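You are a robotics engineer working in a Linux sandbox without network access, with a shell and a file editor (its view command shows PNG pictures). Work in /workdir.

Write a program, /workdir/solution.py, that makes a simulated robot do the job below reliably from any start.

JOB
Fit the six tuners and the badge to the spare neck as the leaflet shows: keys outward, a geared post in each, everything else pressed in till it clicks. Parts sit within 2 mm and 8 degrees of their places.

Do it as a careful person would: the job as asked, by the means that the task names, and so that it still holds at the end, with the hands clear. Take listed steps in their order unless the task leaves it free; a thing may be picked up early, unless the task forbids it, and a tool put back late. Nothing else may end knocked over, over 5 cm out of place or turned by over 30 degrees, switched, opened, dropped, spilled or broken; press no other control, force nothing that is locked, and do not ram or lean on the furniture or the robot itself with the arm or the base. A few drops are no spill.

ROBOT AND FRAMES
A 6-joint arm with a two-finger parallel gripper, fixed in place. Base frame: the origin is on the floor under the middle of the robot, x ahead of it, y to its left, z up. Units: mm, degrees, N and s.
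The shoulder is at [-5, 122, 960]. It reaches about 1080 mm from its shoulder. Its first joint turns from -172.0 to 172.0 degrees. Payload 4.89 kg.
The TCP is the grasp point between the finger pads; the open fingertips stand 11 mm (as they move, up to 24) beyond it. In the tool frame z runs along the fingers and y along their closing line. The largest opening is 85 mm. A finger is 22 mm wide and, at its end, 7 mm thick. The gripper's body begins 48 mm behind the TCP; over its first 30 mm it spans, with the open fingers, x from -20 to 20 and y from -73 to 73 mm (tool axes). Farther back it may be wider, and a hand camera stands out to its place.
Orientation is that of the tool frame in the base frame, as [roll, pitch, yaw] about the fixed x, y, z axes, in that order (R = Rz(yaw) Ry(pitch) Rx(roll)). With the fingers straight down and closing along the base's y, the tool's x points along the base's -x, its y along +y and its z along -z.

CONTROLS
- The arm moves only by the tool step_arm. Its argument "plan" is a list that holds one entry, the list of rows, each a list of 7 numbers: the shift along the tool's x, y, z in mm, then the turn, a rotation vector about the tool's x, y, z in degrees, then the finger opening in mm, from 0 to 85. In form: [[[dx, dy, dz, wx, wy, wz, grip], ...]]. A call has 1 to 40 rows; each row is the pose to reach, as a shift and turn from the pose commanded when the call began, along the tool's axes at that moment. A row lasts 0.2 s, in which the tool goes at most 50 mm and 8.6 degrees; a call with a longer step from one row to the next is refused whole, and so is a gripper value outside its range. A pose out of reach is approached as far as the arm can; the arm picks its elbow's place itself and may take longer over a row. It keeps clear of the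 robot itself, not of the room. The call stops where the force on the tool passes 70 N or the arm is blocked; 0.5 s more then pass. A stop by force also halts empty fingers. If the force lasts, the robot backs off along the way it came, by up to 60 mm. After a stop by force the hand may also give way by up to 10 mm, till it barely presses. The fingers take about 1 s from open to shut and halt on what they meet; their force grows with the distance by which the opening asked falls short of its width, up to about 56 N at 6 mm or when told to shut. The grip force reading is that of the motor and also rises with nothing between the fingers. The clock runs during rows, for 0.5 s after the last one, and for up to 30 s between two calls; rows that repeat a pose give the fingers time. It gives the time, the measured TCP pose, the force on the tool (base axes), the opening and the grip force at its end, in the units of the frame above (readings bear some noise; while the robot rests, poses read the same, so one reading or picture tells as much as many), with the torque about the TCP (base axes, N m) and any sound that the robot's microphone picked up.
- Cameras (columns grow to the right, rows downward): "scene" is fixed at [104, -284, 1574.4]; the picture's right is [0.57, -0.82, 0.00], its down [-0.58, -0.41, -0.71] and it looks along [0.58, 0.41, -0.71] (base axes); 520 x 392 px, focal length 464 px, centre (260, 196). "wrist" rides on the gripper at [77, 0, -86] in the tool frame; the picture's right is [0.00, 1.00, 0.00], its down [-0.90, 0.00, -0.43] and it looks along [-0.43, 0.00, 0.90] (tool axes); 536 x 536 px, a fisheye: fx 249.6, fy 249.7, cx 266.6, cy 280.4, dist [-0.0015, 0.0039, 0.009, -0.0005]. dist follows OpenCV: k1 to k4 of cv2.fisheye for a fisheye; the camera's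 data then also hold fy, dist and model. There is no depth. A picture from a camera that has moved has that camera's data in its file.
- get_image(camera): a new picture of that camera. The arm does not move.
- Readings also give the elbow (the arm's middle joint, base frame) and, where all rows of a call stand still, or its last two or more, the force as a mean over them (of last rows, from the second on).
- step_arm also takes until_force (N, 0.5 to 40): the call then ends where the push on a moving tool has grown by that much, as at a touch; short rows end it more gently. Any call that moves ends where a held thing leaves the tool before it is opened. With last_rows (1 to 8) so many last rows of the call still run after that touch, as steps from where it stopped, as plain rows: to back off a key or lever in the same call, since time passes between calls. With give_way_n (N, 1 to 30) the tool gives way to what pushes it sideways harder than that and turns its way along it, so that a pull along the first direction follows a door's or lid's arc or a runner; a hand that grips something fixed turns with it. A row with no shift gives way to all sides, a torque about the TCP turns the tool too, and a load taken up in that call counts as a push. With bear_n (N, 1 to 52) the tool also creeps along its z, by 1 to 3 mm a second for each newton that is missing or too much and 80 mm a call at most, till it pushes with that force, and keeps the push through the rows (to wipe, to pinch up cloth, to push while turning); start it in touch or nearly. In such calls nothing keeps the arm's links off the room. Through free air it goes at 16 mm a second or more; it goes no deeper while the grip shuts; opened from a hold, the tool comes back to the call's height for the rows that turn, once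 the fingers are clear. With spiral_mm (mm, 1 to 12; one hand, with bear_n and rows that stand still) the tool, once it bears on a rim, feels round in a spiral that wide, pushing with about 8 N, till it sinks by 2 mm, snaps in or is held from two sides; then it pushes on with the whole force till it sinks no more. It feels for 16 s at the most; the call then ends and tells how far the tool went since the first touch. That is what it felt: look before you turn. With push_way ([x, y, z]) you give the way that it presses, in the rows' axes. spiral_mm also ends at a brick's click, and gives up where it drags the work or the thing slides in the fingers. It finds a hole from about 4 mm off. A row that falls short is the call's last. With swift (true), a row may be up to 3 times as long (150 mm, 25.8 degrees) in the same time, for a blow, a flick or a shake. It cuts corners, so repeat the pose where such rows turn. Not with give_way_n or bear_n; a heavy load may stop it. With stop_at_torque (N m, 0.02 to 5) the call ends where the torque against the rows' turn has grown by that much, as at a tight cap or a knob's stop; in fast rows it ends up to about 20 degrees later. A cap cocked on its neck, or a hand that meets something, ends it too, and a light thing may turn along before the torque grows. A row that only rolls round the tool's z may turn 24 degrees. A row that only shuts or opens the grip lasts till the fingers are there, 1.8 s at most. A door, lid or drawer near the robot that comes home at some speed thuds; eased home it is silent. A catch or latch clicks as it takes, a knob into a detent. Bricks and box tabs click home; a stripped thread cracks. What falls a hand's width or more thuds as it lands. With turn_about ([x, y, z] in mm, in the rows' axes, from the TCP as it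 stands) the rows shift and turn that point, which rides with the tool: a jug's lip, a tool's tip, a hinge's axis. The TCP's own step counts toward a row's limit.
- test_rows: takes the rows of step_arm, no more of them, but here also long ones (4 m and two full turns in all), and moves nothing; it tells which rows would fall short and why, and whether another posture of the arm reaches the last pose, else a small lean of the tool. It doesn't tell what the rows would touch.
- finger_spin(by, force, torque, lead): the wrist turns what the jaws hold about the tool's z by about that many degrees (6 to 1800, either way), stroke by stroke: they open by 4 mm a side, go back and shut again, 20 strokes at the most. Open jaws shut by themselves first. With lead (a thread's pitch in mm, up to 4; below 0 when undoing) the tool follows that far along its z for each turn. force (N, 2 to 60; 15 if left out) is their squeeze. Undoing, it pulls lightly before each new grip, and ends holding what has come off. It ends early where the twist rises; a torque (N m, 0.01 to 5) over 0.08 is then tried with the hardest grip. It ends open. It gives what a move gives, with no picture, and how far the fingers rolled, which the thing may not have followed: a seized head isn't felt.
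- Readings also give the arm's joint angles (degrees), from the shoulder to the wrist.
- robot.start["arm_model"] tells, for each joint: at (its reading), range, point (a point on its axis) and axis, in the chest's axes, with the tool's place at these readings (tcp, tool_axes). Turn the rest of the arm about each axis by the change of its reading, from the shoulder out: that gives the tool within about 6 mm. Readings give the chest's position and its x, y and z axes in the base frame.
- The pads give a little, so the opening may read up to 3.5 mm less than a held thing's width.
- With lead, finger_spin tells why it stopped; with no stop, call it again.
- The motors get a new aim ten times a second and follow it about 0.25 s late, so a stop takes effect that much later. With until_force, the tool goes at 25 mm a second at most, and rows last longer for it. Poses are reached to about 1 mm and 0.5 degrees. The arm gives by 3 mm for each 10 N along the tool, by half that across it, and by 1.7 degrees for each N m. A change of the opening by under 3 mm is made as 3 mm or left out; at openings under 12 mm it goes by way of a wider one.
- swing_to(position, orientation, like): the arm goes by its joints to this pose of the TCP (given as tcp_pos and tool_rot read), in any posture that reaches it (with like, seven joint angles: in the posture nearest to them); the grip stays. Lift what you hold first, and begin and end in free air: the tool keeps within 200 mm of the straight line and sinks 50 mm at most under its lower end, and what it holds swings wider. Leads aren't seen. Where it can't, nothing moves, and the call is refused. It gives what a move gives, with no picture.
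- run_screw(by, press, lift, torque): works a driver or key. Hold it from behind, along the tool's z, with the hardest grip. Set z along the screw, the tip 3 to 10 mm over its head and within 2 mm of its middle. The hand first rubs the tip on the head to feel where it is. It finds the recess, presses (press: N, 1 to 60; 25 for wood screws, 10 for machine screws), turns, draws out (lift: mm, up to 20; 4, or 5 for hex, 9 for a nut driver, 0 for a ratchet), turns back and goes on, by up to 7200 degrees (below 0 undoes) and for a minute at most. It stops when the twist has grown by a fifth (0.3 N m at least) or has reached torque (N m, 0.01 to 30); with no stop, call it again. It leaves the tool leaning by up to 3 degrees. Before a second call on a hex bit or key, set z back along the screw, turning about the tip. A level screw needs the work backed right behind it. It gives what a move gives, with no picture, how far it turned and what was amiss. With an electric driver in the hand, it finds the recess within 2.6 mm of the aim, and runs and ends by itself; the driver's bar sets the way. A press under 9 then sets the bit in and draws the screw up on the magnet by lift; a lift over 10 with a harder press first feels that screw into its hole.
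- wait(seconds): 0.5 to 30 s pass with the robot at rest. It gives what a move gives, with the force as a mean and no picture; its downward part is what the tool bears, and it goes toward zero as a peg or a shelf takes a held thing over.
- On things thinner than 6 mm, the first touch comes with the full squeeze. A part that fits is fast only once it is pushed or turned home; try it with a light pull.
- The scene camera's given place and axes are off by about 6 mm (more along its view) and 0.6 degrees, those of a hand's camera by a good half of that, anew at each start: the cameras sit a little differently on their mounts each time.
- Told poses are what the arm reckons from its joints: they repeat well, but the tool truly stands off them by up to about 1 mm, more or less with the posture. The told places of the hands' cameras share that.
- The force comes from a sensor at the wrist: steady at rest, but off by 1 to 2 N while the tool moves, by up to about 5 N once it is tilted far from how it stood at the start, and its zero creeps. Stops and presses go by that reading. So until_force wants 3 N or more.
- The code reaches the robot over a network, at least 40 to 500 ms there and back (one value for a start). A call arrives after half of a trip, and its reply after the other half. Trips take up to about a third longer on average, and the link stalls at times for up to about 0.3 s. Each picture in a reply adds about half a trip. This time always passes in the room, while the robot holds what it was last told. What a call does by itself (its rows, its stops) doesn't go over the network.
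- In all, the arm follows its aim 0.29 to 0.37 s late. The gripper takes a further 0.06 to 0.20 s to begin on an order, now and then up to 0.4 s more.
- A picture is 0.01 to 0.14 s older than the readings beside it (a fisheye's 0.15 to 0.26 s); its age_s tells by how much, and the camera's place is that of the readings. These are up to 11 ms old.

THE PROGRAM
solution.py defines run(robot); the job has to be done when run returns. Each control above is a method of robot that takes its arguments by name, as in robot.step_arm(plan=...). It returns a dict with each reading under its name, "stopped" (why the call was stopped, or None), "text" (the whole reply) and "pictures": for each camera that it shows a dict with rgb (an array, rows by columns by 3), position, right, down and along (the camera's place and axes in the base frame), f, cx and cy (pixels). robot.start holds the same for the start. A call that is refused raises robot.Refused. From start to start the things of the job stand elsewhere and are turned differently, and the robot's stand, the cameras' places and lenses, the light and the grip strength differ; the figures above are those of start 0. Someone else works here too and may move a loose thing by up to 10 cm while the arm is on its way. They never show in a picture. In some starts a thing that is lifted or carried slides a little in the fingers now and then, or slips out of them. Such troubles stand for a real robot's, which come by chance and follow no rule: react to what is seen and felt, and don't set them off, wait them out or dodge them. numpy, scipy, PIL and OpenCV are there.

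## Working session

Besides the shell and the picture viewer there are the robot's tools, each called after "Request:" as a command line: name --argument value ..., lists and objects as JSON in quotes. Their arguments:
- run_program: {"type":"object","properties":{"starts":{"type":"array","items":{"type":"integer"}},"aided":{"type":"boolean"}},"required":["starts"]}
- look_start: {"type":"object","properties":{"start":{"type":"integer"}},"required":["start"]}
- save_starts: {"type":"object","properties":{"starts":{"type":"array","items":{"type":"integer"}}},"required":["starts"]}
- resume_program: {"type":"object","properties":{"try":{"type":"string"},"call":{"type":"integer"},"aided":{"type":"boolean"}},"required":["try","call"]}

Start 0 reads:
time_s: 0.0
tcp_pos: [372.8, 319.5, 1077.2]
tool_rot: [-180.0, 0.0, 180.0]
force: [0.0, 0.0, 0.0]
moment: [0.0, 0.0, 0.0]
grip_width: 85.1
gripper_force: 0.0
joint angles: [28.2, -8.2, 0.0, 107.2, 99.0, 90.0, 28.2]
elbow: [3.1, -23.0, 1381.0]
chest position: [0.0, 0.1, 959.9]
chest axes: [[1.0, 0.0, 0.0], [0.0, 1.0, 0.0], [0.0, 0.0, 1.0]]
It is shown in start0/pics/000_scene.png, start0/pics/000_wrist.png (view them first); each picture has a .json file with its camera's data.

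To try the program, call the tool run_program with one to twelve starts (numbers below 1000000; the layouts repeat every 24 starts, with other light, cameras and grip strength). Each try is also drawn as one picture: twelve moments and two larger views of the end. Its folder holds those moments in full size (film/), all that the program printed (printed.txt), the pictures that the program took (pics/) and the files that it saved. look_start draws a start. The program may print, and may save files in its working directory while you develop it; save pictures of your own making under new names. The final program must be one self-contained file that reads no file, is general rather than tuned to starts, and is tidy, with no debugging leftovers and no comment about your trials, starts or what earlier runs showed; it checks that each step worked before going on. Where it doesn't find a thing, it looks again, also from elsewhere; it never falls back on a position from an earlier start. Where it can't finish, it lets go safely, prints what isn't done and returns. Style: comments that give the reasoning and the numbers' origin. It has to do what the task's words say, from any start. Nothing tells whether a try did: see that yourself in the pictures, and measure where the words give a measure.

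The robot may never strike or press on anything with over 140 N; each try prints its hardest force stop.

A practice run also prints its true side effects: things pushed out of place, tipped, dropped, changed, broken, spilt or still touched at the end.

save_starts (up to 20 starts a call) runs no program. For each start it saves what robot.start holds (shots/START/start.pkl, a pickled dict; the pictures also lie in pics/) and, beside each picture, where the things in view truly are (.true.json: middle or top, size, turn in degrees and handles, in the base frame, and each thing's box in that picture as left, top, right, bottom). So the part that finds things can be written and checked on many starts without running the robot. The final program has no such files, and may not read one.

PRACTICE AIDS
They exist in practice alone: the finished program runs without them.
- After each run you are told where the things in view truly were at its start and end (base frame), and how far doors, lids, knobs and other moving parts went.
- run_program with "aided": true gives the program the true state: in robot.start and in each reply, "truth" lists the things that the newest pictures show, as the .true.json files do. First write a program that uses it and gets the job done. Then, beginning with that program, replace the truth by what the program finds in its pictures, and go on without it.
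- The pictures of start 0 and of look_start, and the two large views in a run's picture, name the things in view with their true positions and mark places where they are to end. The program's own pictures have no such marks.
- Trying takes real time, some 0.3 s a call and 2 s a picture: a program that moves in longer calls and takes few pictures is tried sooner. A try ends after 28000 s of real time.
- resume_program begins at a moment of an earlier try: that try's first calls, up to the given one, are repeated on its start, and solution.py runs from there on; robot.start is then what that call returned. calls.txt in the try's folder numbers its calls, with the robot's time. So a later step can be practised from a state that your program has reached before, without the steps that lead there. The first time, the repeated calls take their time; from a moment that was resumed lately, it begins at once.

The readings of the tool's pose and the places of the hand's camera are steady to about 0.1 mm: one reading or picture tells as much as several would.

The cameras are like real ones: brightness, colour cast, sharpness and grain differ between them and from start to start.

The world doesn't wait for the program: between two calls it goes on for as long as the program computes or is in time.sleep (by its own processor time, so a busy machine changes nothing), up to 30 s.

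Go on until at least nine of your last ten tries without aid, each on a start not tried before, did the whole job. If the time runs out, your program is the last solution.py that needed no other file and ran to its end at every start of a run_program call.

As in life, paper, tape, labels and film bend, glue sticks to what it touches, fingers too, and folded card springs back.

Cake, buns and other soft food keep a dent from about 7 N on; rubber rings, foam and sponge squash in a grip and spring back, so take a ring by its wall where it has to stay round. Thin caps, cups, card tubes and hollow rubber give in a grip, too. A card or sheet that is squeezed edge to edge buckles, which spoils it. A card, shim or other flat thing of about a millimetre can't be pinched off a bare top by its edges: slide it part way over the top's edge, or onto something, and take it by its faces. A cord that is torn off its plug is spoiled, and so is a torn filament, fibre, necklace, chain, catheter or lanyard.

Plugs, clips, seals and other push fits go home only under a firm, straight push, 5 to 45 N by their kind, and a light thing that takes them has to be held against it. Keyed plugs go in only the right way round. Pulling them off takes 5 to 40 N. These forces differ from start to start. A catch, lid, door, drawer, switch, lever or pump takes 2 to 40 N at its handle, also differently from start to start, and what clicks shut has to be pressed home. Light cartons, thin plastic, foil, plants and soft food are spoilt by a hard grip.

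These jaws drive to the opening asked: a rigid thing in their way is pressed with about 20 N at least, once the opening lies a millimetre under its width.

```bash
cd /workdir; ls -laR . | head -50; cat start0/pics/*.json; nproc; free -g; python3 -c "import cv2, scipy, numpy, sys; print(cv2.__version__, scipy.__version__, numpy.__version__, sys.version)"
```

```text
.:
total 16
drwxr-xr-x  4 agent agent 4096 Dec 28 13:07 .
drwxr-xr-x 22 root  root  4096 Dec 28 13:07 ..
drwxr-xr-x  2 agent agent 4096 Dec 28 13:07 pics
drwxr-xr-x  3 agent agent 4096 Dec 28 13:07 start0

./pics:
total 8
drwxr-xr-x 2 agent agent 4096 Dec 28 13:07 .
drwxr-xr-x 4 agent agent 4096 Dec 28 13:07 ..

./start0:
total 12
drwxr-xr-x 3 agent agent 4096 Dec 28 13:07 .
drwxr-xr-x 4 agent agent 4096 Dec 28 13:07 ..
drwxr-xr-x 2 agent agent 4096 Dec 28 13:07 pics

./start0/pics:
total 804
drwxr-xr-x 2 agent agent   4096 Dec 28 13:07 .
drwxr-xr-x 3 agent agent   4096 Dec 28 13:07 ..
-rw-r--r-- 1 agent agent    197 Jan  1  1970 000_scene.json
-rw-r--r-- 1 agent agent 356758 Jan  1  1970 000_scene.png
-rw-r--r-- 1 agent agent    270 Jan  1  1970 000_wrist.json
-rw-r--r-- 1 agent agent 443558 Jan  1  1970 000_wrist.png
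{"position": [104.0, -284.0, 1574.4], "right": [0.5744, -0.8186, 0.0], "down": [-0.5795, -0.4066, -0.7063], "along": [0.5781, 0.4057, -0.7079], "f": 463.7, "cx": 260.0, "cy": 196.0, "age_s": 0.102}{"position": [295.4, 321.0, 1164.4], "right": [-0.0001, 1.0, -0.0008], "down": [0.9021, 0.0004, 0.4317], "along": [0.4317, -0.0007, -0.9021], "f": 249.6, "cx": 266.6, "cy": 280.4, "fy": 249.7, "dist": [-0.0015, 0.0039, 0.009, -0.0005], "model": "fisheye", "age_s": 0.21}2
               total        used        free      shared  buff/cache   available
Mem:               3           0           3           0           0           3
Swap:              0           0           0
4.12.0 1.16.1 2.3.5 3.13.15 (main, Aug  5 2026, 12:25:43) [GCC 15.3.0]
```

View /workdir/start0/pics/000_scene.png

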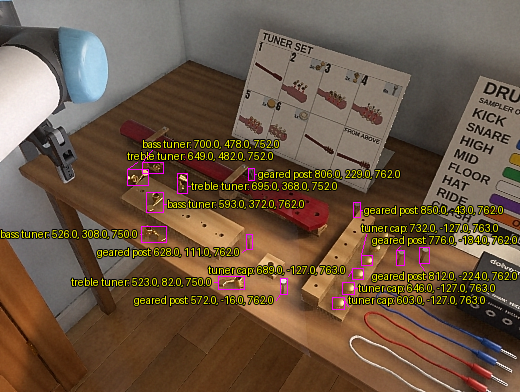

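View /workdir/start0/pics/000_wrist.png

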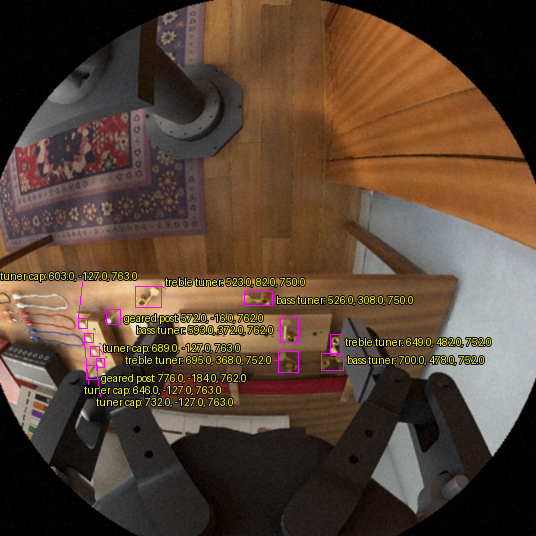

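Request:
save_starts --starts '[0,1,2,3,4,5,6,7,8,9,10,11]'

```text
shots/0: start.pkl, pics/000_scene.true.json, pics/000_wrist.true.json
shots/1: start.pkl, pics/000_scene.true.json, pics/000_wrist.true.json
shots/2: start.pkl, pics/000_scene.true.json, pics/000_wrist.true.json
shots/3: start.pkl, pics/000_scene.true.json, pics/000_wrist.true.json
shots/4: start.pkl, pics/000_scene.true.json, pics/000_wrist.true.json
shots/5: start.pkl, pics/000_scene.true.json, pics/000_wrist.true.json
shots/6: start.pkl, pics/000_scene.true.json, pics/000_wrist.true.json
shots/7: start.pkl, pics/000_scene.true.json, pics/000_wrist.true.json
shots/8: start.pkl, pics/000_scene.true.json, pics/000_wrist.true.json
shots/9: start.pkl, pics/000_scene.true.json, pics/000_wrist.true.json
shots/10: start.pkl, pics/000_scene.true.json, pics/000_wrist.true.json
shots/11: start.pkl, pics/000_scene.true.json, pics/000_wrist.true.json
```

Request:
look_start --start 1

```text
time_s: 0.0
tcp_pos: [402.7, 334.0, 1076.2]
tool_rot: [180.0, 0.0, 180.0]
force: [0.0, 0.0, 0.0]
moment: [0.0, 0.0, 0.0]
grip_width: 85.3
gripper_force: 0.1
joint angles: [28.0, -3.6, 0.0, 103.3, 99.7, 90.0, 28.0]
elbow: [33.0, -6.1, 1384.0]
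chest position: [0.0, 0.1, 959.9]
chest axes: [[1.0, 0.0, 0.0], [0.0, 1.0, 0.0], [0.0, 0.0, 1.0]]
pictures: runs/002_start1/pics/000_scene.png, runs/002_start1/pics/000_wrist.png
```

```bash
cd /workdir; ls -R shots/0 runs; cat shots/0/pics/000_scene.true.json; echo; cat shots/0/pics/000_wrist.true.json; python3 -c "
import pickle
s=pickle.load(open('shots/0/start.pkl','rb'))
for k,v in s.items():
    if k!='pictures': print(k, v)
print({k:{a:(b if a!='rgb' else b.shape) for a,b in v.items()} for k,v in s['pictures'].items()})
"
```

```text
runs:
002_start1

runs/002_start1:
pics

runs/002_start1/pics:
000_scene.json
000_scene.png
000_wrist.json
000_wrist.png

shots/0:
pics
start.pkl

shots/0/pics:
000_scene.json
000_scene.png
000_scene.true.json
000_wrist.json
000_wrist.png
000_wrist.true.json
{"time_s": 0.0, "things": [{"name": "geared post", "centre": [572.0, -16.0, 762.0], "size": [13.0, 13.0, 45.0], "yaw": -177.0, "tilt": 0, "foot_top_z": [740.0, 785.0], "box": [280, 278, 287, 294]}, {"name": "geared post", "centre": [776.0, -184.0, 762.0], "size": [13.0, 13.0, 45.0], "yaw": -78.0, "tilt": 0, "foot_top_z": [740.0, 785.0], "box": [396, 250, 404, 265]}, {"name": "geared post", "centre": [628.0, 111.0, 762.0], "size": [13.0, 13.0, 45.0], "yaw": -118.0, "tilt": 0, "foot_top_z": [740.0, 785.0], "box": [246, 234, 252, 249]}, {"name": "geared post", "centre": [806.0, 229.0, 762.0], "size": [13.0, 13.0, 45.0], "yaw": -117.0, "tilt": 15, "foot_top_z": [739.0, 786.0], "box": [248, 168, 254, 180]}, {"name": "geared post", "centre": [812.0, -224.0, 762.0], "size": [13.0, 13.0, 45.0], "yaw": 165.0, "tilt": 0, "foot_top_z": [740.0, 785.0], "box": [419, 247, 429, 263]}, {"name": "geared post", "centre": [850.0, -43.0, 762.0], "size": [13.0, 13.0, 45.0], "yaw": 156.0, "tilt": 0,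 "foot_top_z": [740.0, 785.0], "box": [353, 202, 360, 217]}, {"name": "treble tuner", "centre": [649.0, 482.0, 752.0], "size": [38.0, 52.0, 25.0], "yaw": -72.0, "tilt": 47, "foot_top_z": [726.0, 778.0], "box": [127, 169, 148, 185]}, {"name": "treble tuner", "centre": [695.0, 368.0, 752.0], "size": [38.0, 52.0, 25.0], "yaw": 150.0, "tilt": 47, "foot_top_z": [726.0, 778.0], "box": [177, 173, 187, 193]}, {"name": "treble tuner", "centre": [523.0, 82.0, 750.0], "size": [38.0, 52.0, 25.0], "yaw": 44.0, "tilt": 21, "foot_top_z": [728.0, 771.0], "box": [218, 276, 244, 289]}, {"name": "bass tuner", "centre": [593.0, 372.0, 762.0], "size": [38.0, 52.0, 25.0], "yaw": -90.0, "tilt": 2, "foot_top_z": [749.0, 776.0], "box": [146, 192, 163, 212]}, {"name": "bass tuner", "centre": [700.0, 478.0, 752.0], "size": [38.0, 52.0, 25.0], "yaw": 176.0, "tilt": 47, "foot_top_z": [726.0, 778.0], "box": [142, 162, 163, 173]}, {"name": "bass tuner", "centre": [526.0, 308.0, 750.0], "size": [38.0, 52.0, 25.0], "yaw": -4.0, "tilt": 21, "foot_top_z": [728.0, 771.0], "box": [141, 226, 166, 242]}, {"name": "tuner cap", "centre": [603.0, -127.0, 763.0], "size": [22.0, 22.0, 8.0], "yaw": -90.0, "tilt": 0, "foot_top_z": [759.0, 767.0], "box": [332, 297, 344, 309]}, {"name": "tuner cap", "centre": [646.0, -127.0, 763.0], "size": [22.0, 22.0, 8.0], "yaw": -90.0, "tilt": 0, "foot_top_z": [759.0, 767.0], "box": [342, 282, 354, 294]}, {"name": "tuner cap", "centre": [689.0, -127.0, 763.0], "size": [22.0, 22.0, 8.0], "yaw": -90.0, "tilt": 0, "foot_top_z": [759.0, 767.0], "box": [352, 268, 363, 279]}, {"name": "tuner cap", "centre": [732.0, -127.0, 763.0], "size": [22.0, 22.0, 8.0], "yaw": -90.0, "tilt": 0, "foot_top_z": [759.0, 767.0], "box": [361, 255, 372, 265]}]}
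{"time_s": 0.0, "things": [{"name": "geared post", "centre": [572.0, -16.0, 762.0], "size": [13.0, 13.0, 45.0], "yaw": -177.0, "tilt": 0, "foot_top_z": [740.0, 785.0], "box": [106, 309, 120, 324]}, {"name": "geared post", "centre": [776.0, -184.0, 762.0], "size": [13.0, 13.0, 45.0], "yaw": -78.0, "tilt": 0, "foot_top_z": [740.0, 785.0], "box": [86, 365, 97, 379]}, {"name": "geared post", "centre": [628.0, 111.0, 762.0], "size": [13.0, 13.0, 45.0], "yaw": -118.0, "tilt": 0, "foot_top_z": [740.0, 785.0]}, {"name": "geared post", "centre": [806.0, 229.0, 762.0], "size": [13.0, 13.0, 45.0], "yaw": -117.0, "tilt": 15, "foot_top_z": [739.0, 786.0]}, {"name": "geared post", "centre": [812.0, -224.0, 762.0], "size": [13.0, 13.0, 45.0], "yaw": 165.0, "tilt": 0, "foot_top_z": [740.0, 785.0]}, {"name": "geared post", "centre": [850.0, -43.0, 762.0], "size": [13.0, 13.0, 45.0], "yaw": 156.0, "tilt": 0, "foot_top_z": [740.0, 785.0]}, {"name": "treble tuner", "centre": [649.0, 482.0, 752.0], "size": [38.0, 52.0, 25.0], "yaw": -72.0, "tilt": 47, "foot_top_z": [726.0, 778.0], "box": [330, 334, 341, 355]}, {"name": "treble tuner", "centre": [695.0, 368.0, 752.0], "size": [38.0, 52.0, 25.0], "yaw": 150.0, "tilt": 47, "foot_top_z": [726.0, 778.0], "box": [278, 351, 298, 372]}, {"name": "treble tuner", "centre": [523.0, 82.0, 750.0], "size": [38.0, 52.0, 25.0], "yaw": 44.0, "tilt": 21, "foot_top_z": [728.0, 771.0], "box": [135, 286, 161, 307]}, {"name": "bass tuner", "centre": [593.0, 372.0, 762.0], "size": [38.0, 52.0, 25.0], "yaw": -90.0, "tilt": 2, "foot_top_z": [749.0, 776.0], "box": [280, 317, 298, 342]}, {"name": "bass tuner", "centre": [700.0, 478.0, 752.0], "size": [38.0, 52.0, 25.0], "yaw": 176.0, "tilt": 47, "foot_top_z": [726.0, 778.0], "box": [321, 353, 343, 370]}, {"name": "bass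 tuner", "centre": [526.0, 308.0, 750.0], "size": [38.0, 52.0, 25.0], "yaw": -4.0, "tilt": 21, "foot_top_z": [728.0, 771.0], "box": [244, 291, 272, 305]}, {"name": "tuner cap", "centre": [603.0, -127.0, 763.0], "size": [22.0, 22.0, 8.0], "yaw": -90.0, "tilt": 0, "foot_top_z": [759.0, 767.0], "box": [78, 318, 87, 328]}, {"name": "tuner cap", "centre": [646.0, -127.0, 763.0], "size": [22.0, 22.0, 8.0], "yaw": -90.0, "tilt": 0, "foot_top_z": [759.0, 767.0], "box": [84, 333, 93, 342]}, {"name": "tuner cap", "centre": [689.0, -127.0, 763.0], "size": [22.0, 22.0, 8.0], "yaw": -90.0, "tilt": 0, "foot_top_z": [759.0, 767.0], "box": [90, 346, 99, 356]}, {"name": "tuner cap", "centre": [732.0, -127.0, 763.0], "size": [22.0, 22.0, 8.0], "yaw": -90.0, "tilt": 0, "foot_top_z": [759.0, 767.0], "box": [96, 358, 104, 367]}]}stopped None
text time_s: 0.0
tcp_pos: [372.8, 319.5, 1077.2]
tool_rot: [-180.0, 0.0, 180.0]
force: [0.0, 0.0, 0.0]
moment: [0.0, 0.0, 0.0]
grip_width: 85.1
gripper_force: 0.0
joint angles: [28.2, -8.2, 0.0, 107.2, 99.0, 90.0, 28.2]
elbow: [3.1, -23.0, 1381.0]
chest position: [0.0, 0.1, 959.9]
chest axes: [[1.0, 0.0, 0.0], [0.0, 1.0, 0.0], [0.0, 0.0, 1.0]]
time_s 0.0
tcp_pos [372.8, 319.5, 1077.2]
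tool_rot [-180.0, 0.0, 180.0]
force [0.0, 0.0, 0.0]
moment [0.0, 0.0, 0.0]
grip_width 85.1
gripper_force 0.0
joint angles [28.2, -8.2, 0.0, 107.2, 99.0, 90.0, 28.2]
elbow [3.1, -23.0, 1381.0]
chest position [0.0, 0.1, 959.9]
chest axes [[1.0, 0.0, 0.0], [0.0, 1.0, 0.0], [0.0, 0.0, 1.0]]
arm_model {'at': [28.19, -8.22, 0.0, 107.2, 98.98, 90.05, 28.21], 'range': [[-170.0, 170.0], [-95.0, 112.0], [0.0, 0.0], [2.0, 164.0], [-66.0, 273.0], [-170.0, 170.0], [-175.0, 175.0]], 'point': [[60.0, 0.0, 0.0], [-5.2, 121.6, 0.0], [-5.2, 121.6, 0.0], [3.2, -22.5, 420.6], [344.4, 160.4, 359.4], [284.4, 272.3, 359.4], [372.6, 319.5, 259.4]], 'axis': [[0.0, 0.0, 1.0], [-0.4724, 0.8814, 0.0], [0.0, 0.0, 0.0], [-0.4724, 0.8814, 0.0], [0.4724, -0.8814, 0.0], [-0.8814, -0.4724, 0.0001], [0.0003, -0.0008, -1.0]], 'slides': [False, False, False, False, False, False, False], 'tcp': [372.6, 319.4, 117.4], 'tool_axes': [[-1.0, 0.0004, -0.0003], [0.0004, 1.0, -0.0008], [0.0003, -0.0008, -1.0]]}
{'scene': {'position': array([ 104. , -284. , 1574.4]), 'right': array([ 0.5744, -0.8186,  0.    ]), 'down': array([-0.5795, -0.4066, -0.7063]), 'along': array([ 0.5781,  0.4057, -0.7079]), 'f': 463.7, 'cx': 260.0, 'cy': 196.0, 'age_s': 0.102, 'rgb': (392, 520, 3)}, 'wrist': {'position': array([ 295.4,  321. , 1164.4]), 'right': array([-1.e-04,  1.e+00, -8.e-04]), 'down': array([9.021e-01, 4.000e-04, 4.317e-01]), 'along': array([ 4.317e-01, -7.000e-04, -9.021e-01]), 'f': 249.6, 'cx': 266.6, 'cy': 280.4, 'fy': 249.7, 'dist': array([-0.0015,  0.0039,  0.009 , -0.0005]), 'model': 'fisheye', 'age_s': 0.21, 'rgb': (536, 536, 3)}}
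```

```bash
cd /workdir; mkdir -p v; python3 -c "
from PIL import Image
im=Image.open('shots/0/pics/000_scene.png'); print(im.size)
im.resize((1560,1176),Image.LANCZOS).save('v/a.png')
im.crop((225,20,415,195)).resize((190*7,175*7),Image.BICUBIC).save('v/b.png')
"
```

```text
(520, 392)
```

View /workdir/v/a.png

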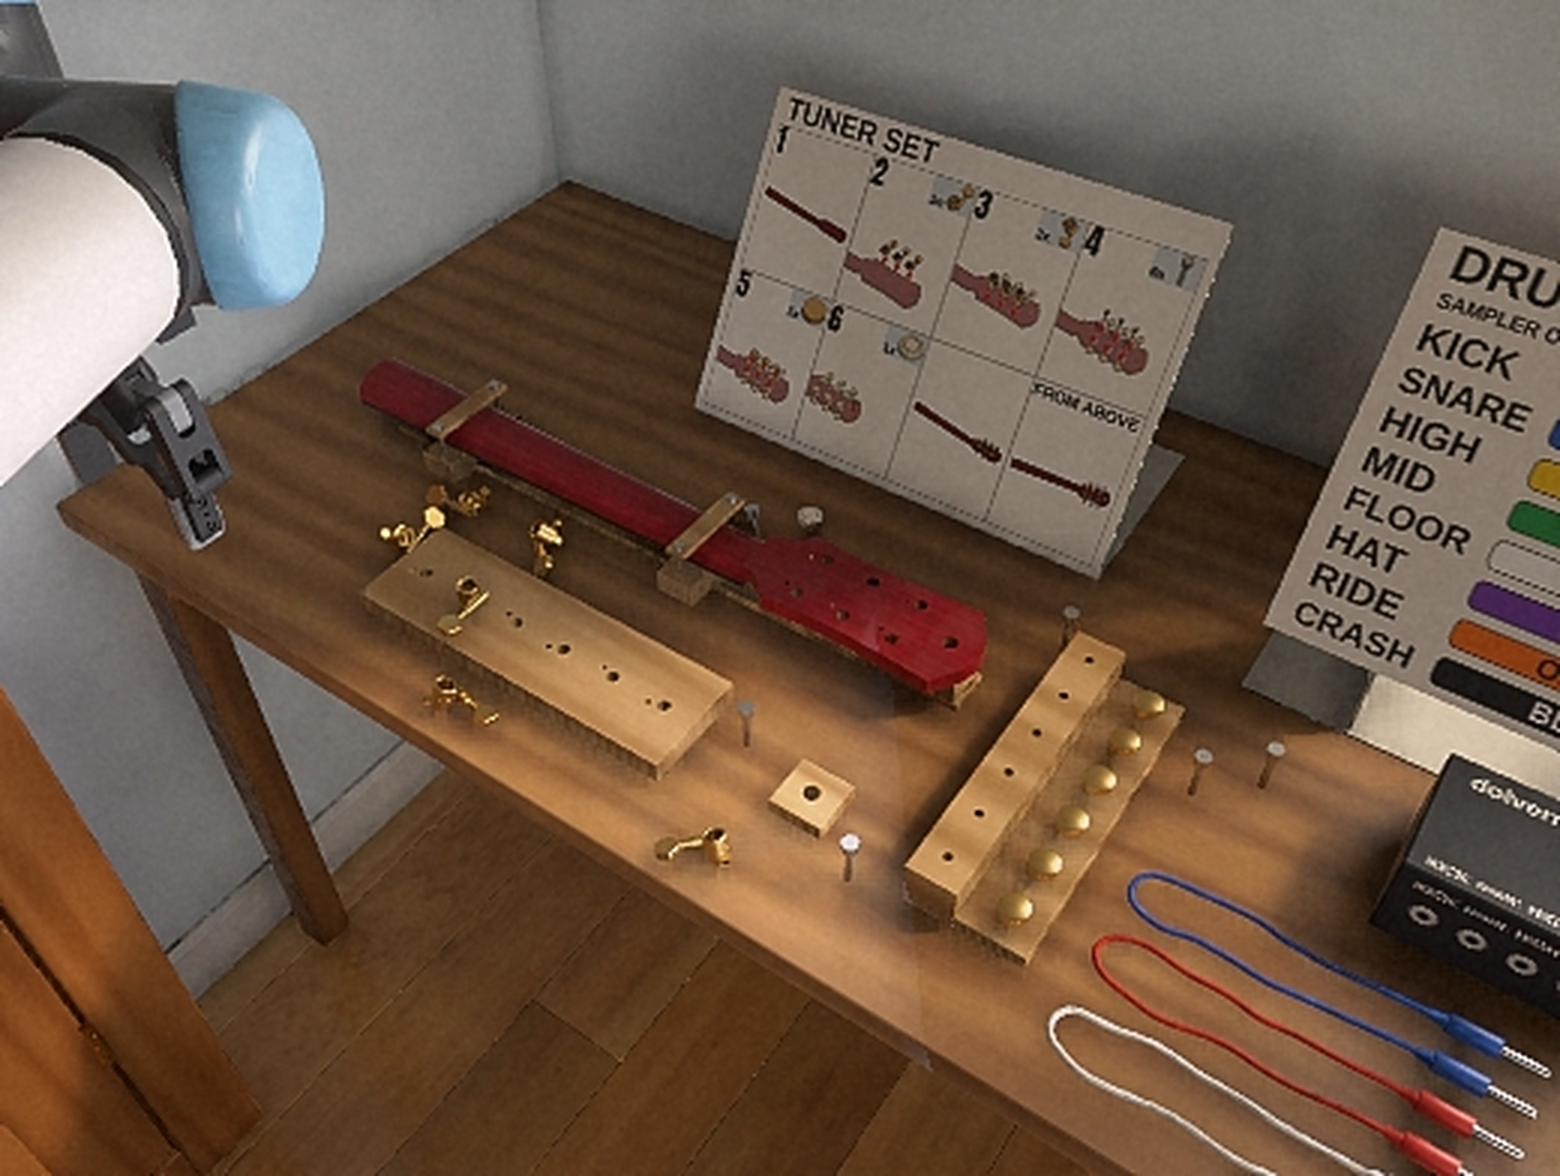

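View /workdir/v/b.png

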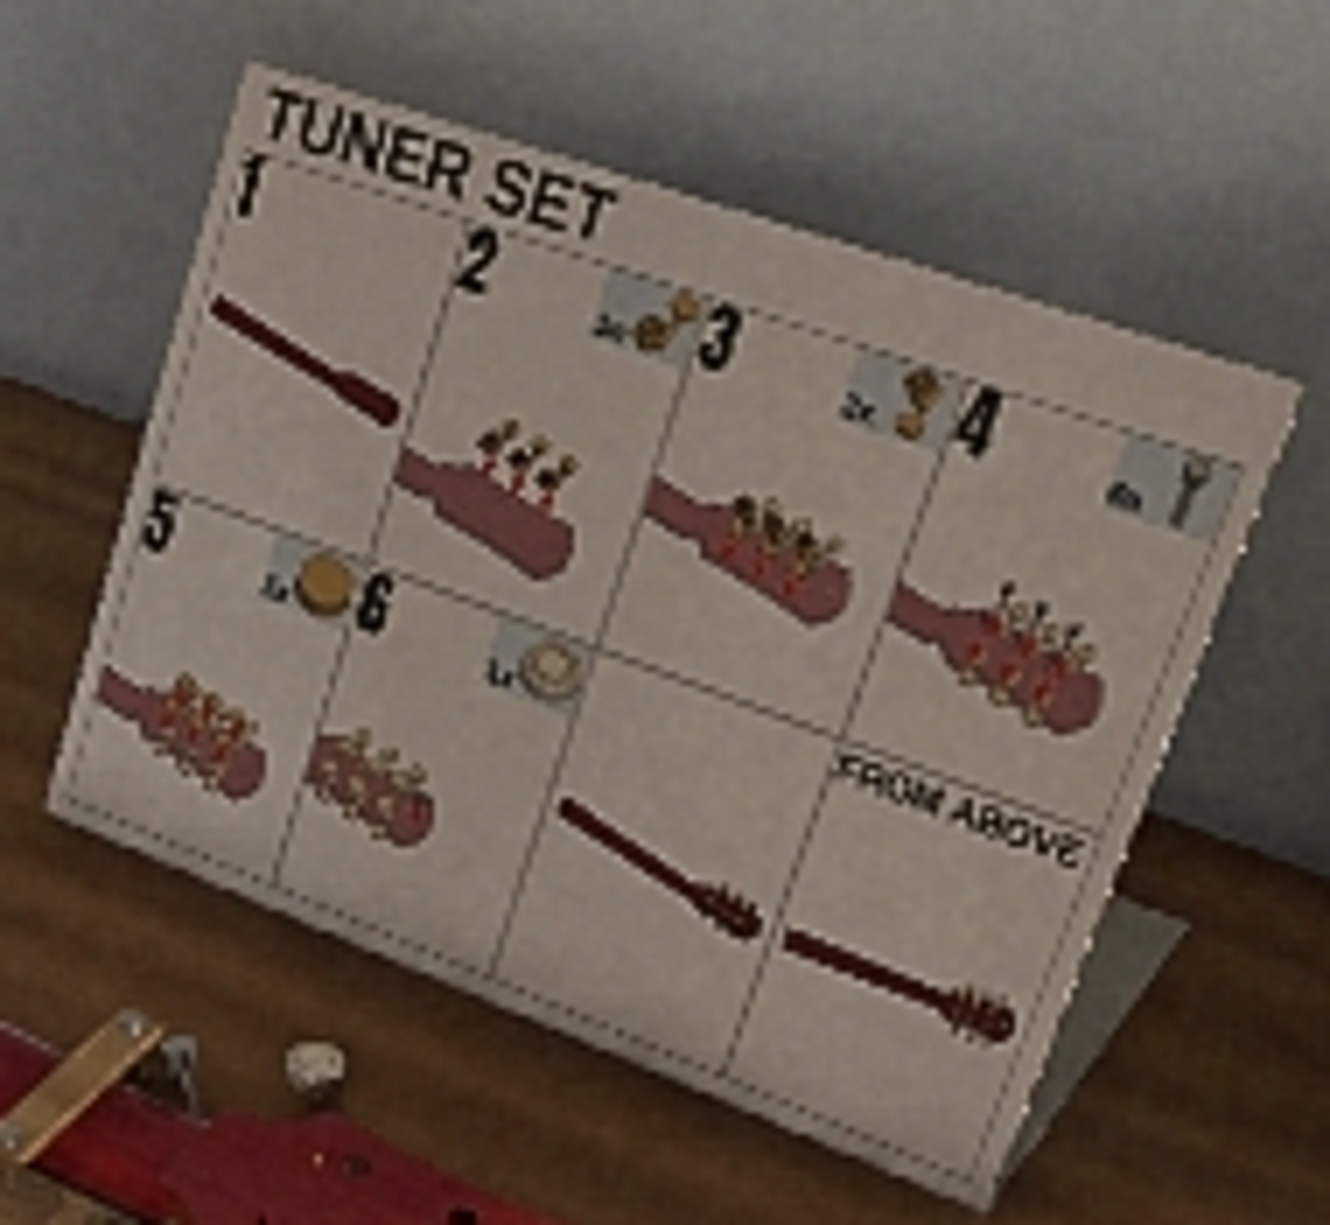

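```bash
cd /workdir; python3 -c "
from PIL import Image
for k in range(3):
    W=Image.new('RGB',(2*884,2*666))
    for i in range(4):
        im=Image.open(f'shots/{k*4+i}/pics/000_scene.png').resize((884,666),Image.LANCZOS)
        W.paste(im,((i%2)*884,(i//2)*666))
    W.save(f'v/m{k}.png')
"
python3 - <<'E'
import json
for s in range(12):
    d={}
    for c in ('scene','wrist'):
        for t in json.load(open(f'/workdir/shots/{s}/pics/000_{c}.true.json'))['things']:
            d[(t['name'],tuple(t['centre']))]=t
    print('start',s)
    for k,t in sorted(d.items()):
        print('  ',t['name'],t['centre'],t['size'] if 'tuner' not in t['name'] and 'post' not in t['name'] else '',t['yaw'],t['tilt'],{a:b for a,b in t.items() if a not in('name','centre','size','yaw','tilt','box','foot_top_z')})
E
```

```text
start 0
   bass tuner [526.0, 308.0, 750.0]  -4.0 21 {}
   bass tuner [593.0, 372.0, 762.0]  -90.0 2 {}
   bass tuner [700.0, 478.0, 752.0]  176.0 47 {}
   geared post [572.0, -16.0, 762.0]  -177.0 0 {}
   geared post [628.0, 111.0, 762.0]  -118.0 0 {}
   geared post [776.0, -184.0, 762.0]  -78.0 0 {}
   geared post [806.0, 229.0, 762.0]  -117.0 15 {}
   geared post [812.0, -224.0, 762.0]  165.0 0 {}
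   geared post [850.0, -43.0, 762.0]  156.0 0 {}
   treble tuner [523.0, 82.0, 750.0]  44.0 21 {}
   treble tuner [649.0, 482.0, 752.0]  -72.0 47 {}
   treble tuner [695.0, 368.0, 752.0]  150.0 47 {}
   tuner cap [603.0, -127.0, 763.0]  -90.0 0 {}
   tuner cap [646.0, -127.0, 763.0]  -90.0 0 {}
   tuner cap [689.0, -127.0, 763.0]  -90.0 0 {}
   tuner cap [732.0, -127.0, 763.0]  -90.0 0 {}
start 1
   bass tuner [607.0, 722.0, 752.0]  130.0 47 {}
   bass tuner [665.0, 458.0, 752.0]  39.0 47 {}
   bass tuner [665.0, 547.0, 750.0]  77.0 21 {}
   geared post [475.0, 118.0, 762.0]  153.0 0 {}
   geared post [553.0, 138.0, 762.0]  73.0 0 {}
   geared post [613.0, 191.0, 762.0]  156.0 0 {}
   geared post [636.0, 263.0, 762.0]  -114.0 0 {}
   geared post [664.0, 175.0, 762.0]  -77.0 0 {}
   geared post [791.0, 298.0, 762.0]  -113.0 0 {}
   treble tuner [466.0, 399.0, 750.0]  -174.0 21 {}
   treble tuner [608.0, 651.0, 750.0]  90.0 21 {}
   treble tuner [660.0, 364.0, 749.0]  -99.0 15 {}
   tuner cap [555.0, 5.0, 763.0]  -92.0 0 {}
   tuner cap [598.0, 3.0, 763.0]  -92.0 0 {}
   tuner cap [641.0, 1.0, 763.0]  -92.0 0 {}
   tuner cap [684.0, 0.0, 763.0]  -92.0 0 {}
start 2
   bass tuner [553.0, 122.0, 750.0]  5.0 21 {}
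   bass tuner [572.0, 401.0, 762.0]  -90.0 2 {}
   bass tuner [676.0, 463.0, 752.0]  170.0 47 {}
   geared post [525.0, -55.0, 762.0]  105.0 0 {}
   geared post [606.0, 32.0, 762.0]  -95.0 0 {}
   geared post [685.0, 124.0, 762.0]  -10.0 0 {}
   geared post [832.0, -192.0, 762.0]  -39.0 0 {}
   geared post [838.0, 255.0, 762.0]  134.0 0 {}
   geared post [846.0, 105.0, 762.0]  -56.0 0 {}
   treble tuner [529.0, 54.0, 750.0]  18.0 21 {}
   treble tuner [608.0, 543.0, 752.0]  133.0 47 {}
   treble tuner [692.0, 368.0, 750.0]  76.0 21 {}
   tuner cap [576.0, -83.0, 763.0]  -94.0 0 {}
   tuner cap [619.0, -86.0, 763.0]  -94.0 0 {}
   tuner cap [662.0, -89.0, 763.0]  -94.0 0 {}
   tuner cap [705.0, -92.0, 763.0]  -94.0 0 {}
start 3
   bass tuner [582.0, 334.0, 750.0]  7.0 21 {}
   bass tuner [590.0, 126.0, 750.0]  -31.0 21 {}
   bass tuner [759.0, 406.0, 752.0]  28.0 47 {}
   geared post [576.0, -129.0, 762.0]  172.0 0 {}
   geared post [602.0, 13.0, 762.0]  -176.0 0 {}
   geared post [745.0, 6.0, 762.0]  -168.0 0 {}
   geared post [817.0, -179.0, 762.0]  87.0 0 {}
   geared post [911.0, 131.0, 762.0]  -141.0 0 {}
   geared post [1002.0, -91.0, 762.0]  109.0 0 {}
   treble tuner [677.0, 222.0, 762.0]  -90.0 2 {}
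   treble tuner [677.0, 472.0, 762.0]  -90.0 2 {}
   treble tuner [752.0, 47.0, 752.0]  -59.0 47 {}
   tuner cap [673.0, -98.0, 763.0]  -88.0 0 {}
   tuner cap [716.0, -97.0, 763.0]  -88.0 0 {}
   tuner cap [759.0, -95.0, 763.0]  -88.0 0 {}
   tuner cap [802.0, -93.0, 763.0]  -88.0 0 {}
start 4
   bass tuner [592.0, 474.0, 762.0]  -94.0 2 {}
   bass tuner [667.0, 636.0, 752.0]  161.0 47 {}
   bass tuner [691.0, 260.0, 752.0]  168.0 47 {}
   geared post [508.0, -6.0, 762.0]  -66.0 0 {}
   geared post [557.0, 136.0, 762.0]  82.0 0 {}
   geared post [715.0, 155.0, 762.0]  -82.0 0 {}
   geared post [826.0, 301.0, 762.0]  -29.0 0 {}
   geared post [827.0, 192.0, 762.0]  -10.0 0 {}
   geared post [851.0, 145.0, 762.0]  -150.0 0 {}
   treble tuner [614.0, 272.0, 762.0]  -94.0 2 {}
   treble tuner [620.0, 372.0, 762.0]  -94.0 2 {}
   treble tuner [629.0, 522.0, 762.0]  -94.0 2 {}
   tuner cap [566.0, -15.0, 763.0]  -94.0 0 {}
   tuner cap [608.0, -18.0, 763.0]  -94.0 0 {}
   tuner cap [651.0, -22.0, 763.0]  -94.0 0 {}
   tuner cap [694.0, -25.0, 763.0]  -94.0 0 {}
start 5
   bass tuner [497.0, 296.0, 762.0]  -89.0 2 {}
   bass tuner [547.0, 672.0, 750.0]  -85.0 21 {}
   bass tuner [737.0, 575.0, 750.0]  154.0 21 {}
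   geared post [461.0, 183.0, 762.0]  177.0 0 {}
   geared post [513.0, 190.0, 762.0]  80.0 0 {}
   geared post [604.0, 286.0, 762.0]  34.0 0 {}
   geared post [758.0, 76.0, 762.0]  -178.0 0 {}
   geared post [760.0, 116.0, 762.0]  110.0 0 {}
   geared post [771.0, 1.0, 762.0]  -77.0 0 {}
   treble tuner [428.0, 435.0, 750.0]  11.0 21 {}
   treble tuner [528.0, 497.0, 762.0]  -89.0 2 {}
   treble tuner [583.0, 113.0, 752.0]  -146.0 47 {}
   tuner cap [503.0, -27.0, 763.0]  -90.0 0 {}
   tuner cap [546.0, -27.0, 763.0]  -90.0 0 {}
   tuner cap [589.0, -27.0, 763.0]  -90.0 0 {}
   tuner cap [632.0, -27.0, 763.0]  -90.0 0 {}
start 6
   bass tuner [593.0, 522.0, 762.0]  -90.0 2 {}
   bass tuner [702.0, 460.0, 752.0]  -159.0 47 {}
   bass tuner [715.0, 531.0, 752.0]  -12.0 47 {}
   geared post [546.0, 122.0, 762.0]  172.0 0 {}
   geared post [585.0, 254.0, 762.0]  -68.0 0 {}
   geared post [663.0, 266.0, 762.0]  -92.0 0 {}
   geared post [705.0, 171.0, 762.0]  -39.0 0 {}
   geared post [898.0, 86.0, 762.0]  42.0 0 {}
   treble tuner [547.0, 190.0, 750.0]  -38.0 21 {}
   treble tuner [587.0, 706.0, 752.0]  68.0 47 {}
   treble tuner [703.0, 373.0, 752.0]  84.0 40 {}
   tuner cap [558.0, 20.0, 763.0]  -90.0 0 {}
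   tuner cap [601.0, 20.0, 763.0]  -90.0 0 {}
   tuner cap [644.0, 20.0, 763.0]  -90.0 0 {}
   tuner cap [687.0, 20.0, 763.0]  -90.0 0 {}
   tuner cap [730.0, 20.0, 763.0]  -90.0 0 {}
start 7
   bass tuner [593.0, 372.0, 762.0]  -90.0 2 {}
   bass tuner [593.0, 472.0, 762.0]  -90.0 2 {}
   bass tuner [703.0, 592.0, 750.0]  -14.0 21 {}
   geared post [522.0, 226.0, 762.0]  -178.0 0 {}
   geared post [600.0, 251.0, 762.0]  172.0 0 {}
   geared post [662.0, 242.0, 762.0]  -122.0 0 {}
   geared post [824.0, 446.0, 762.0]  133.0 0 {}
   geared post [828.0, 189.0, 762.0]  145.0 0 {}
   geared post [955.0, 412.0, 762.0]  99.0 0 {}
   treble tuner [522.0, 326.0, 750.0]  -10.0 21 {}
   treble tuner [674.0, 199.0, 752.0]  121.0 47 {}
   treble tuner [721.0, 461.0, 752.0]  10.0 47 {}
   tuner cap [609.0, 17.0, 763.0]  -91.0 0 {}
   tuner cap [652.0, 17.0, 763.0]  -91.0 0 {}
   tuner cap [695.0, 16.0, 763.0]  -91.0 0 {}
   tuner cap [738.0, 16.0, 763.0]  -91.0 0 {}
start 8
   bass tuner [608.0, -250.0, 750.0]  -46.0 21 {}
   bass tuner [793.0, -39.0, 750.0]  -133.0 21 {}
   bass tuner [832.0, 72.0, 752.0]  91.0 47 {}
   geared post [425.0, -321.0, 762.0]  132.0 0 {}
   geared post [429.0, -594.0, 762.0]  64.0 0 {}
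   geared post [482.0, -592.0, 762.0]  4.0 0 {}
   geared post [494.0, -300.0, 762.0]  -51.0 0 {}
   geared post [535.0, -325.0, 762.0]  97.0 0 {}
   geared post [538.0, -443.0, 762.0]  -171.0 0 {}
   treble tuner [565.0, -180.0, 762.0]  -135.0 2 {}
   treble tuner [676.0, -180.0, 749.0]  -29.0 33 {}
   treble tuner [751.0, -106.0, 752.0]  77.0 47 {}
   tuner cap [336.0, -374.0, 763.0]  -135.0 0 {}
   tuner cap [367.0, -405.0, 763.0]  -135.0 0 {}
   tuner cap [397.0, -435.0, 763.0]  -135.0 0 {}
   tuner cap [428.0, -465.0, 763.0]  -135.0 0 {}
start 9
   bass tuner [620.0, 223.0, 762.0]  -86.0 2 {}
   bass tuner [752.0, 363.0, 752.0]  83.0 47 {}
   bass tuner [763.0, 258.0, 748.0]  54.0 46 {}
   geared post [577.0, -28.0, 762.0]  -32.0 0 {}
   geared post [706.0, 95.0, 762.0]  162.0 0 {}
   geared post [757.0, -126.0, 762.0]  -76.0 0 {}
   geared post [877.0, 185.0, 762.0]  -96.0 0 {}
   geared post [996.0, -41.0, 762.0]  -41.0 0 {}
   geared post [1045.0, -64.0, 762.0]  -11.0 0 {}
   treble tuner [585.0, 63.0, 750.0]  -147.0 21 {}
   treble tuner [720.0, 620.0, 752.0]  -105.0 47 {}
   treble tuner [742.0, 154.0, 752.0]  -172.0 47 {}
   tuner cap [658.0, -51.0, 763.0]  -88.0 0 {}
   tuner cap [701.0, -50.0, 763.0]  -88.0 0 {}
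   tuner cap [744.0, -48.0, 763.0]  -88.0 0 {}
   tuner cap [787.0, -46.0, 763.0]  -88.0 0 {}
start 10
   bass tuner [582.0, -67.0, 752.0]  -109.0 47 {}
   bass tuner [672.0, 545.0, 750.0]  -16.0 21 {}
   bass tuner [753.0, 369.0, 752.0]  -113.0 47 {}
   geared post [592.0, 78.0, 762.0]  122.0 0 {}
   geared post [610.0, 4.0, 762.0]  97.0 0 {}
   geared post [635.0, 115.0, 762.0]  146.0 0 {}
   geared post [699.0, -14.0, 762.0]  -24.0 0 {}
   geared post [713.0, 52.0, 762.0]  144.0 0 {}
   geared post [868.0, 143.0, 762.0]  -74.0 0 {}
   treble tuner [565.0, 165.0, 752.0]  -162.0 47 {}
   treble tuner [571.0, 297.0, 750.0]  14.0 21 {}
   treble tuner [764.0, 298.0, 750.0]  -69.0 21 {}
   tuner cap [662.0, -148.0, 763.0]  -86.0 0 {}
   tuner cap [705.0, -145.0, 763.0]  -86.0 0 {}
   tuner cap [748.0, -142.0, 763.0]  -86.0 0 {}
   tuner cap [791.0, -139.0, 763.0]  -86.0 0 {}
start 11
   bass tuner [493.0, 372.0, 762.0]  -90.0 2 {}
   bass tuner [504.0, 660.0, 750.0]  -41.0 21 {}
   bass tuner [593.0, 480.0, 752.0]  -125.0 47 {}
   geared post [414.0, 186.0, 762.0]  -36.0 0 {}
   geared post [584.0, 221.0, 762.0]  -28.0 0 {}
   geared post [591.0, 174.0, 762.0]  -162.0 0 {}
   geared post [719.0, 149.0, 762.0]  -101.0 0 {}
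   geared post [731.0, 322.0, 762.0]  -170.0 0 {}
   geared post [768.0, -48.0, 762.0]  -168.0 0 {}
   treble tuner [454.0, 255.0, 750.0]  -2.0 21 {}
   treble tuner [527.0, 422.0, 762.0]  -90.0 2 {}
   treble tuner [608.0, 612.0, 752.0]  -69.0 47 {}
   tuner cap [509.0, 5.0, 763.0]  -87.0 0 {}
   tuner cap [552.0, 7.0, 763.0]  -87.0 0 {}
   tuner cap [595.0, 9.0, 763.0]  -87.0 0 {}
   tuner cap [638.0, 11.0, 763.0]  -87.0 0 {}
```

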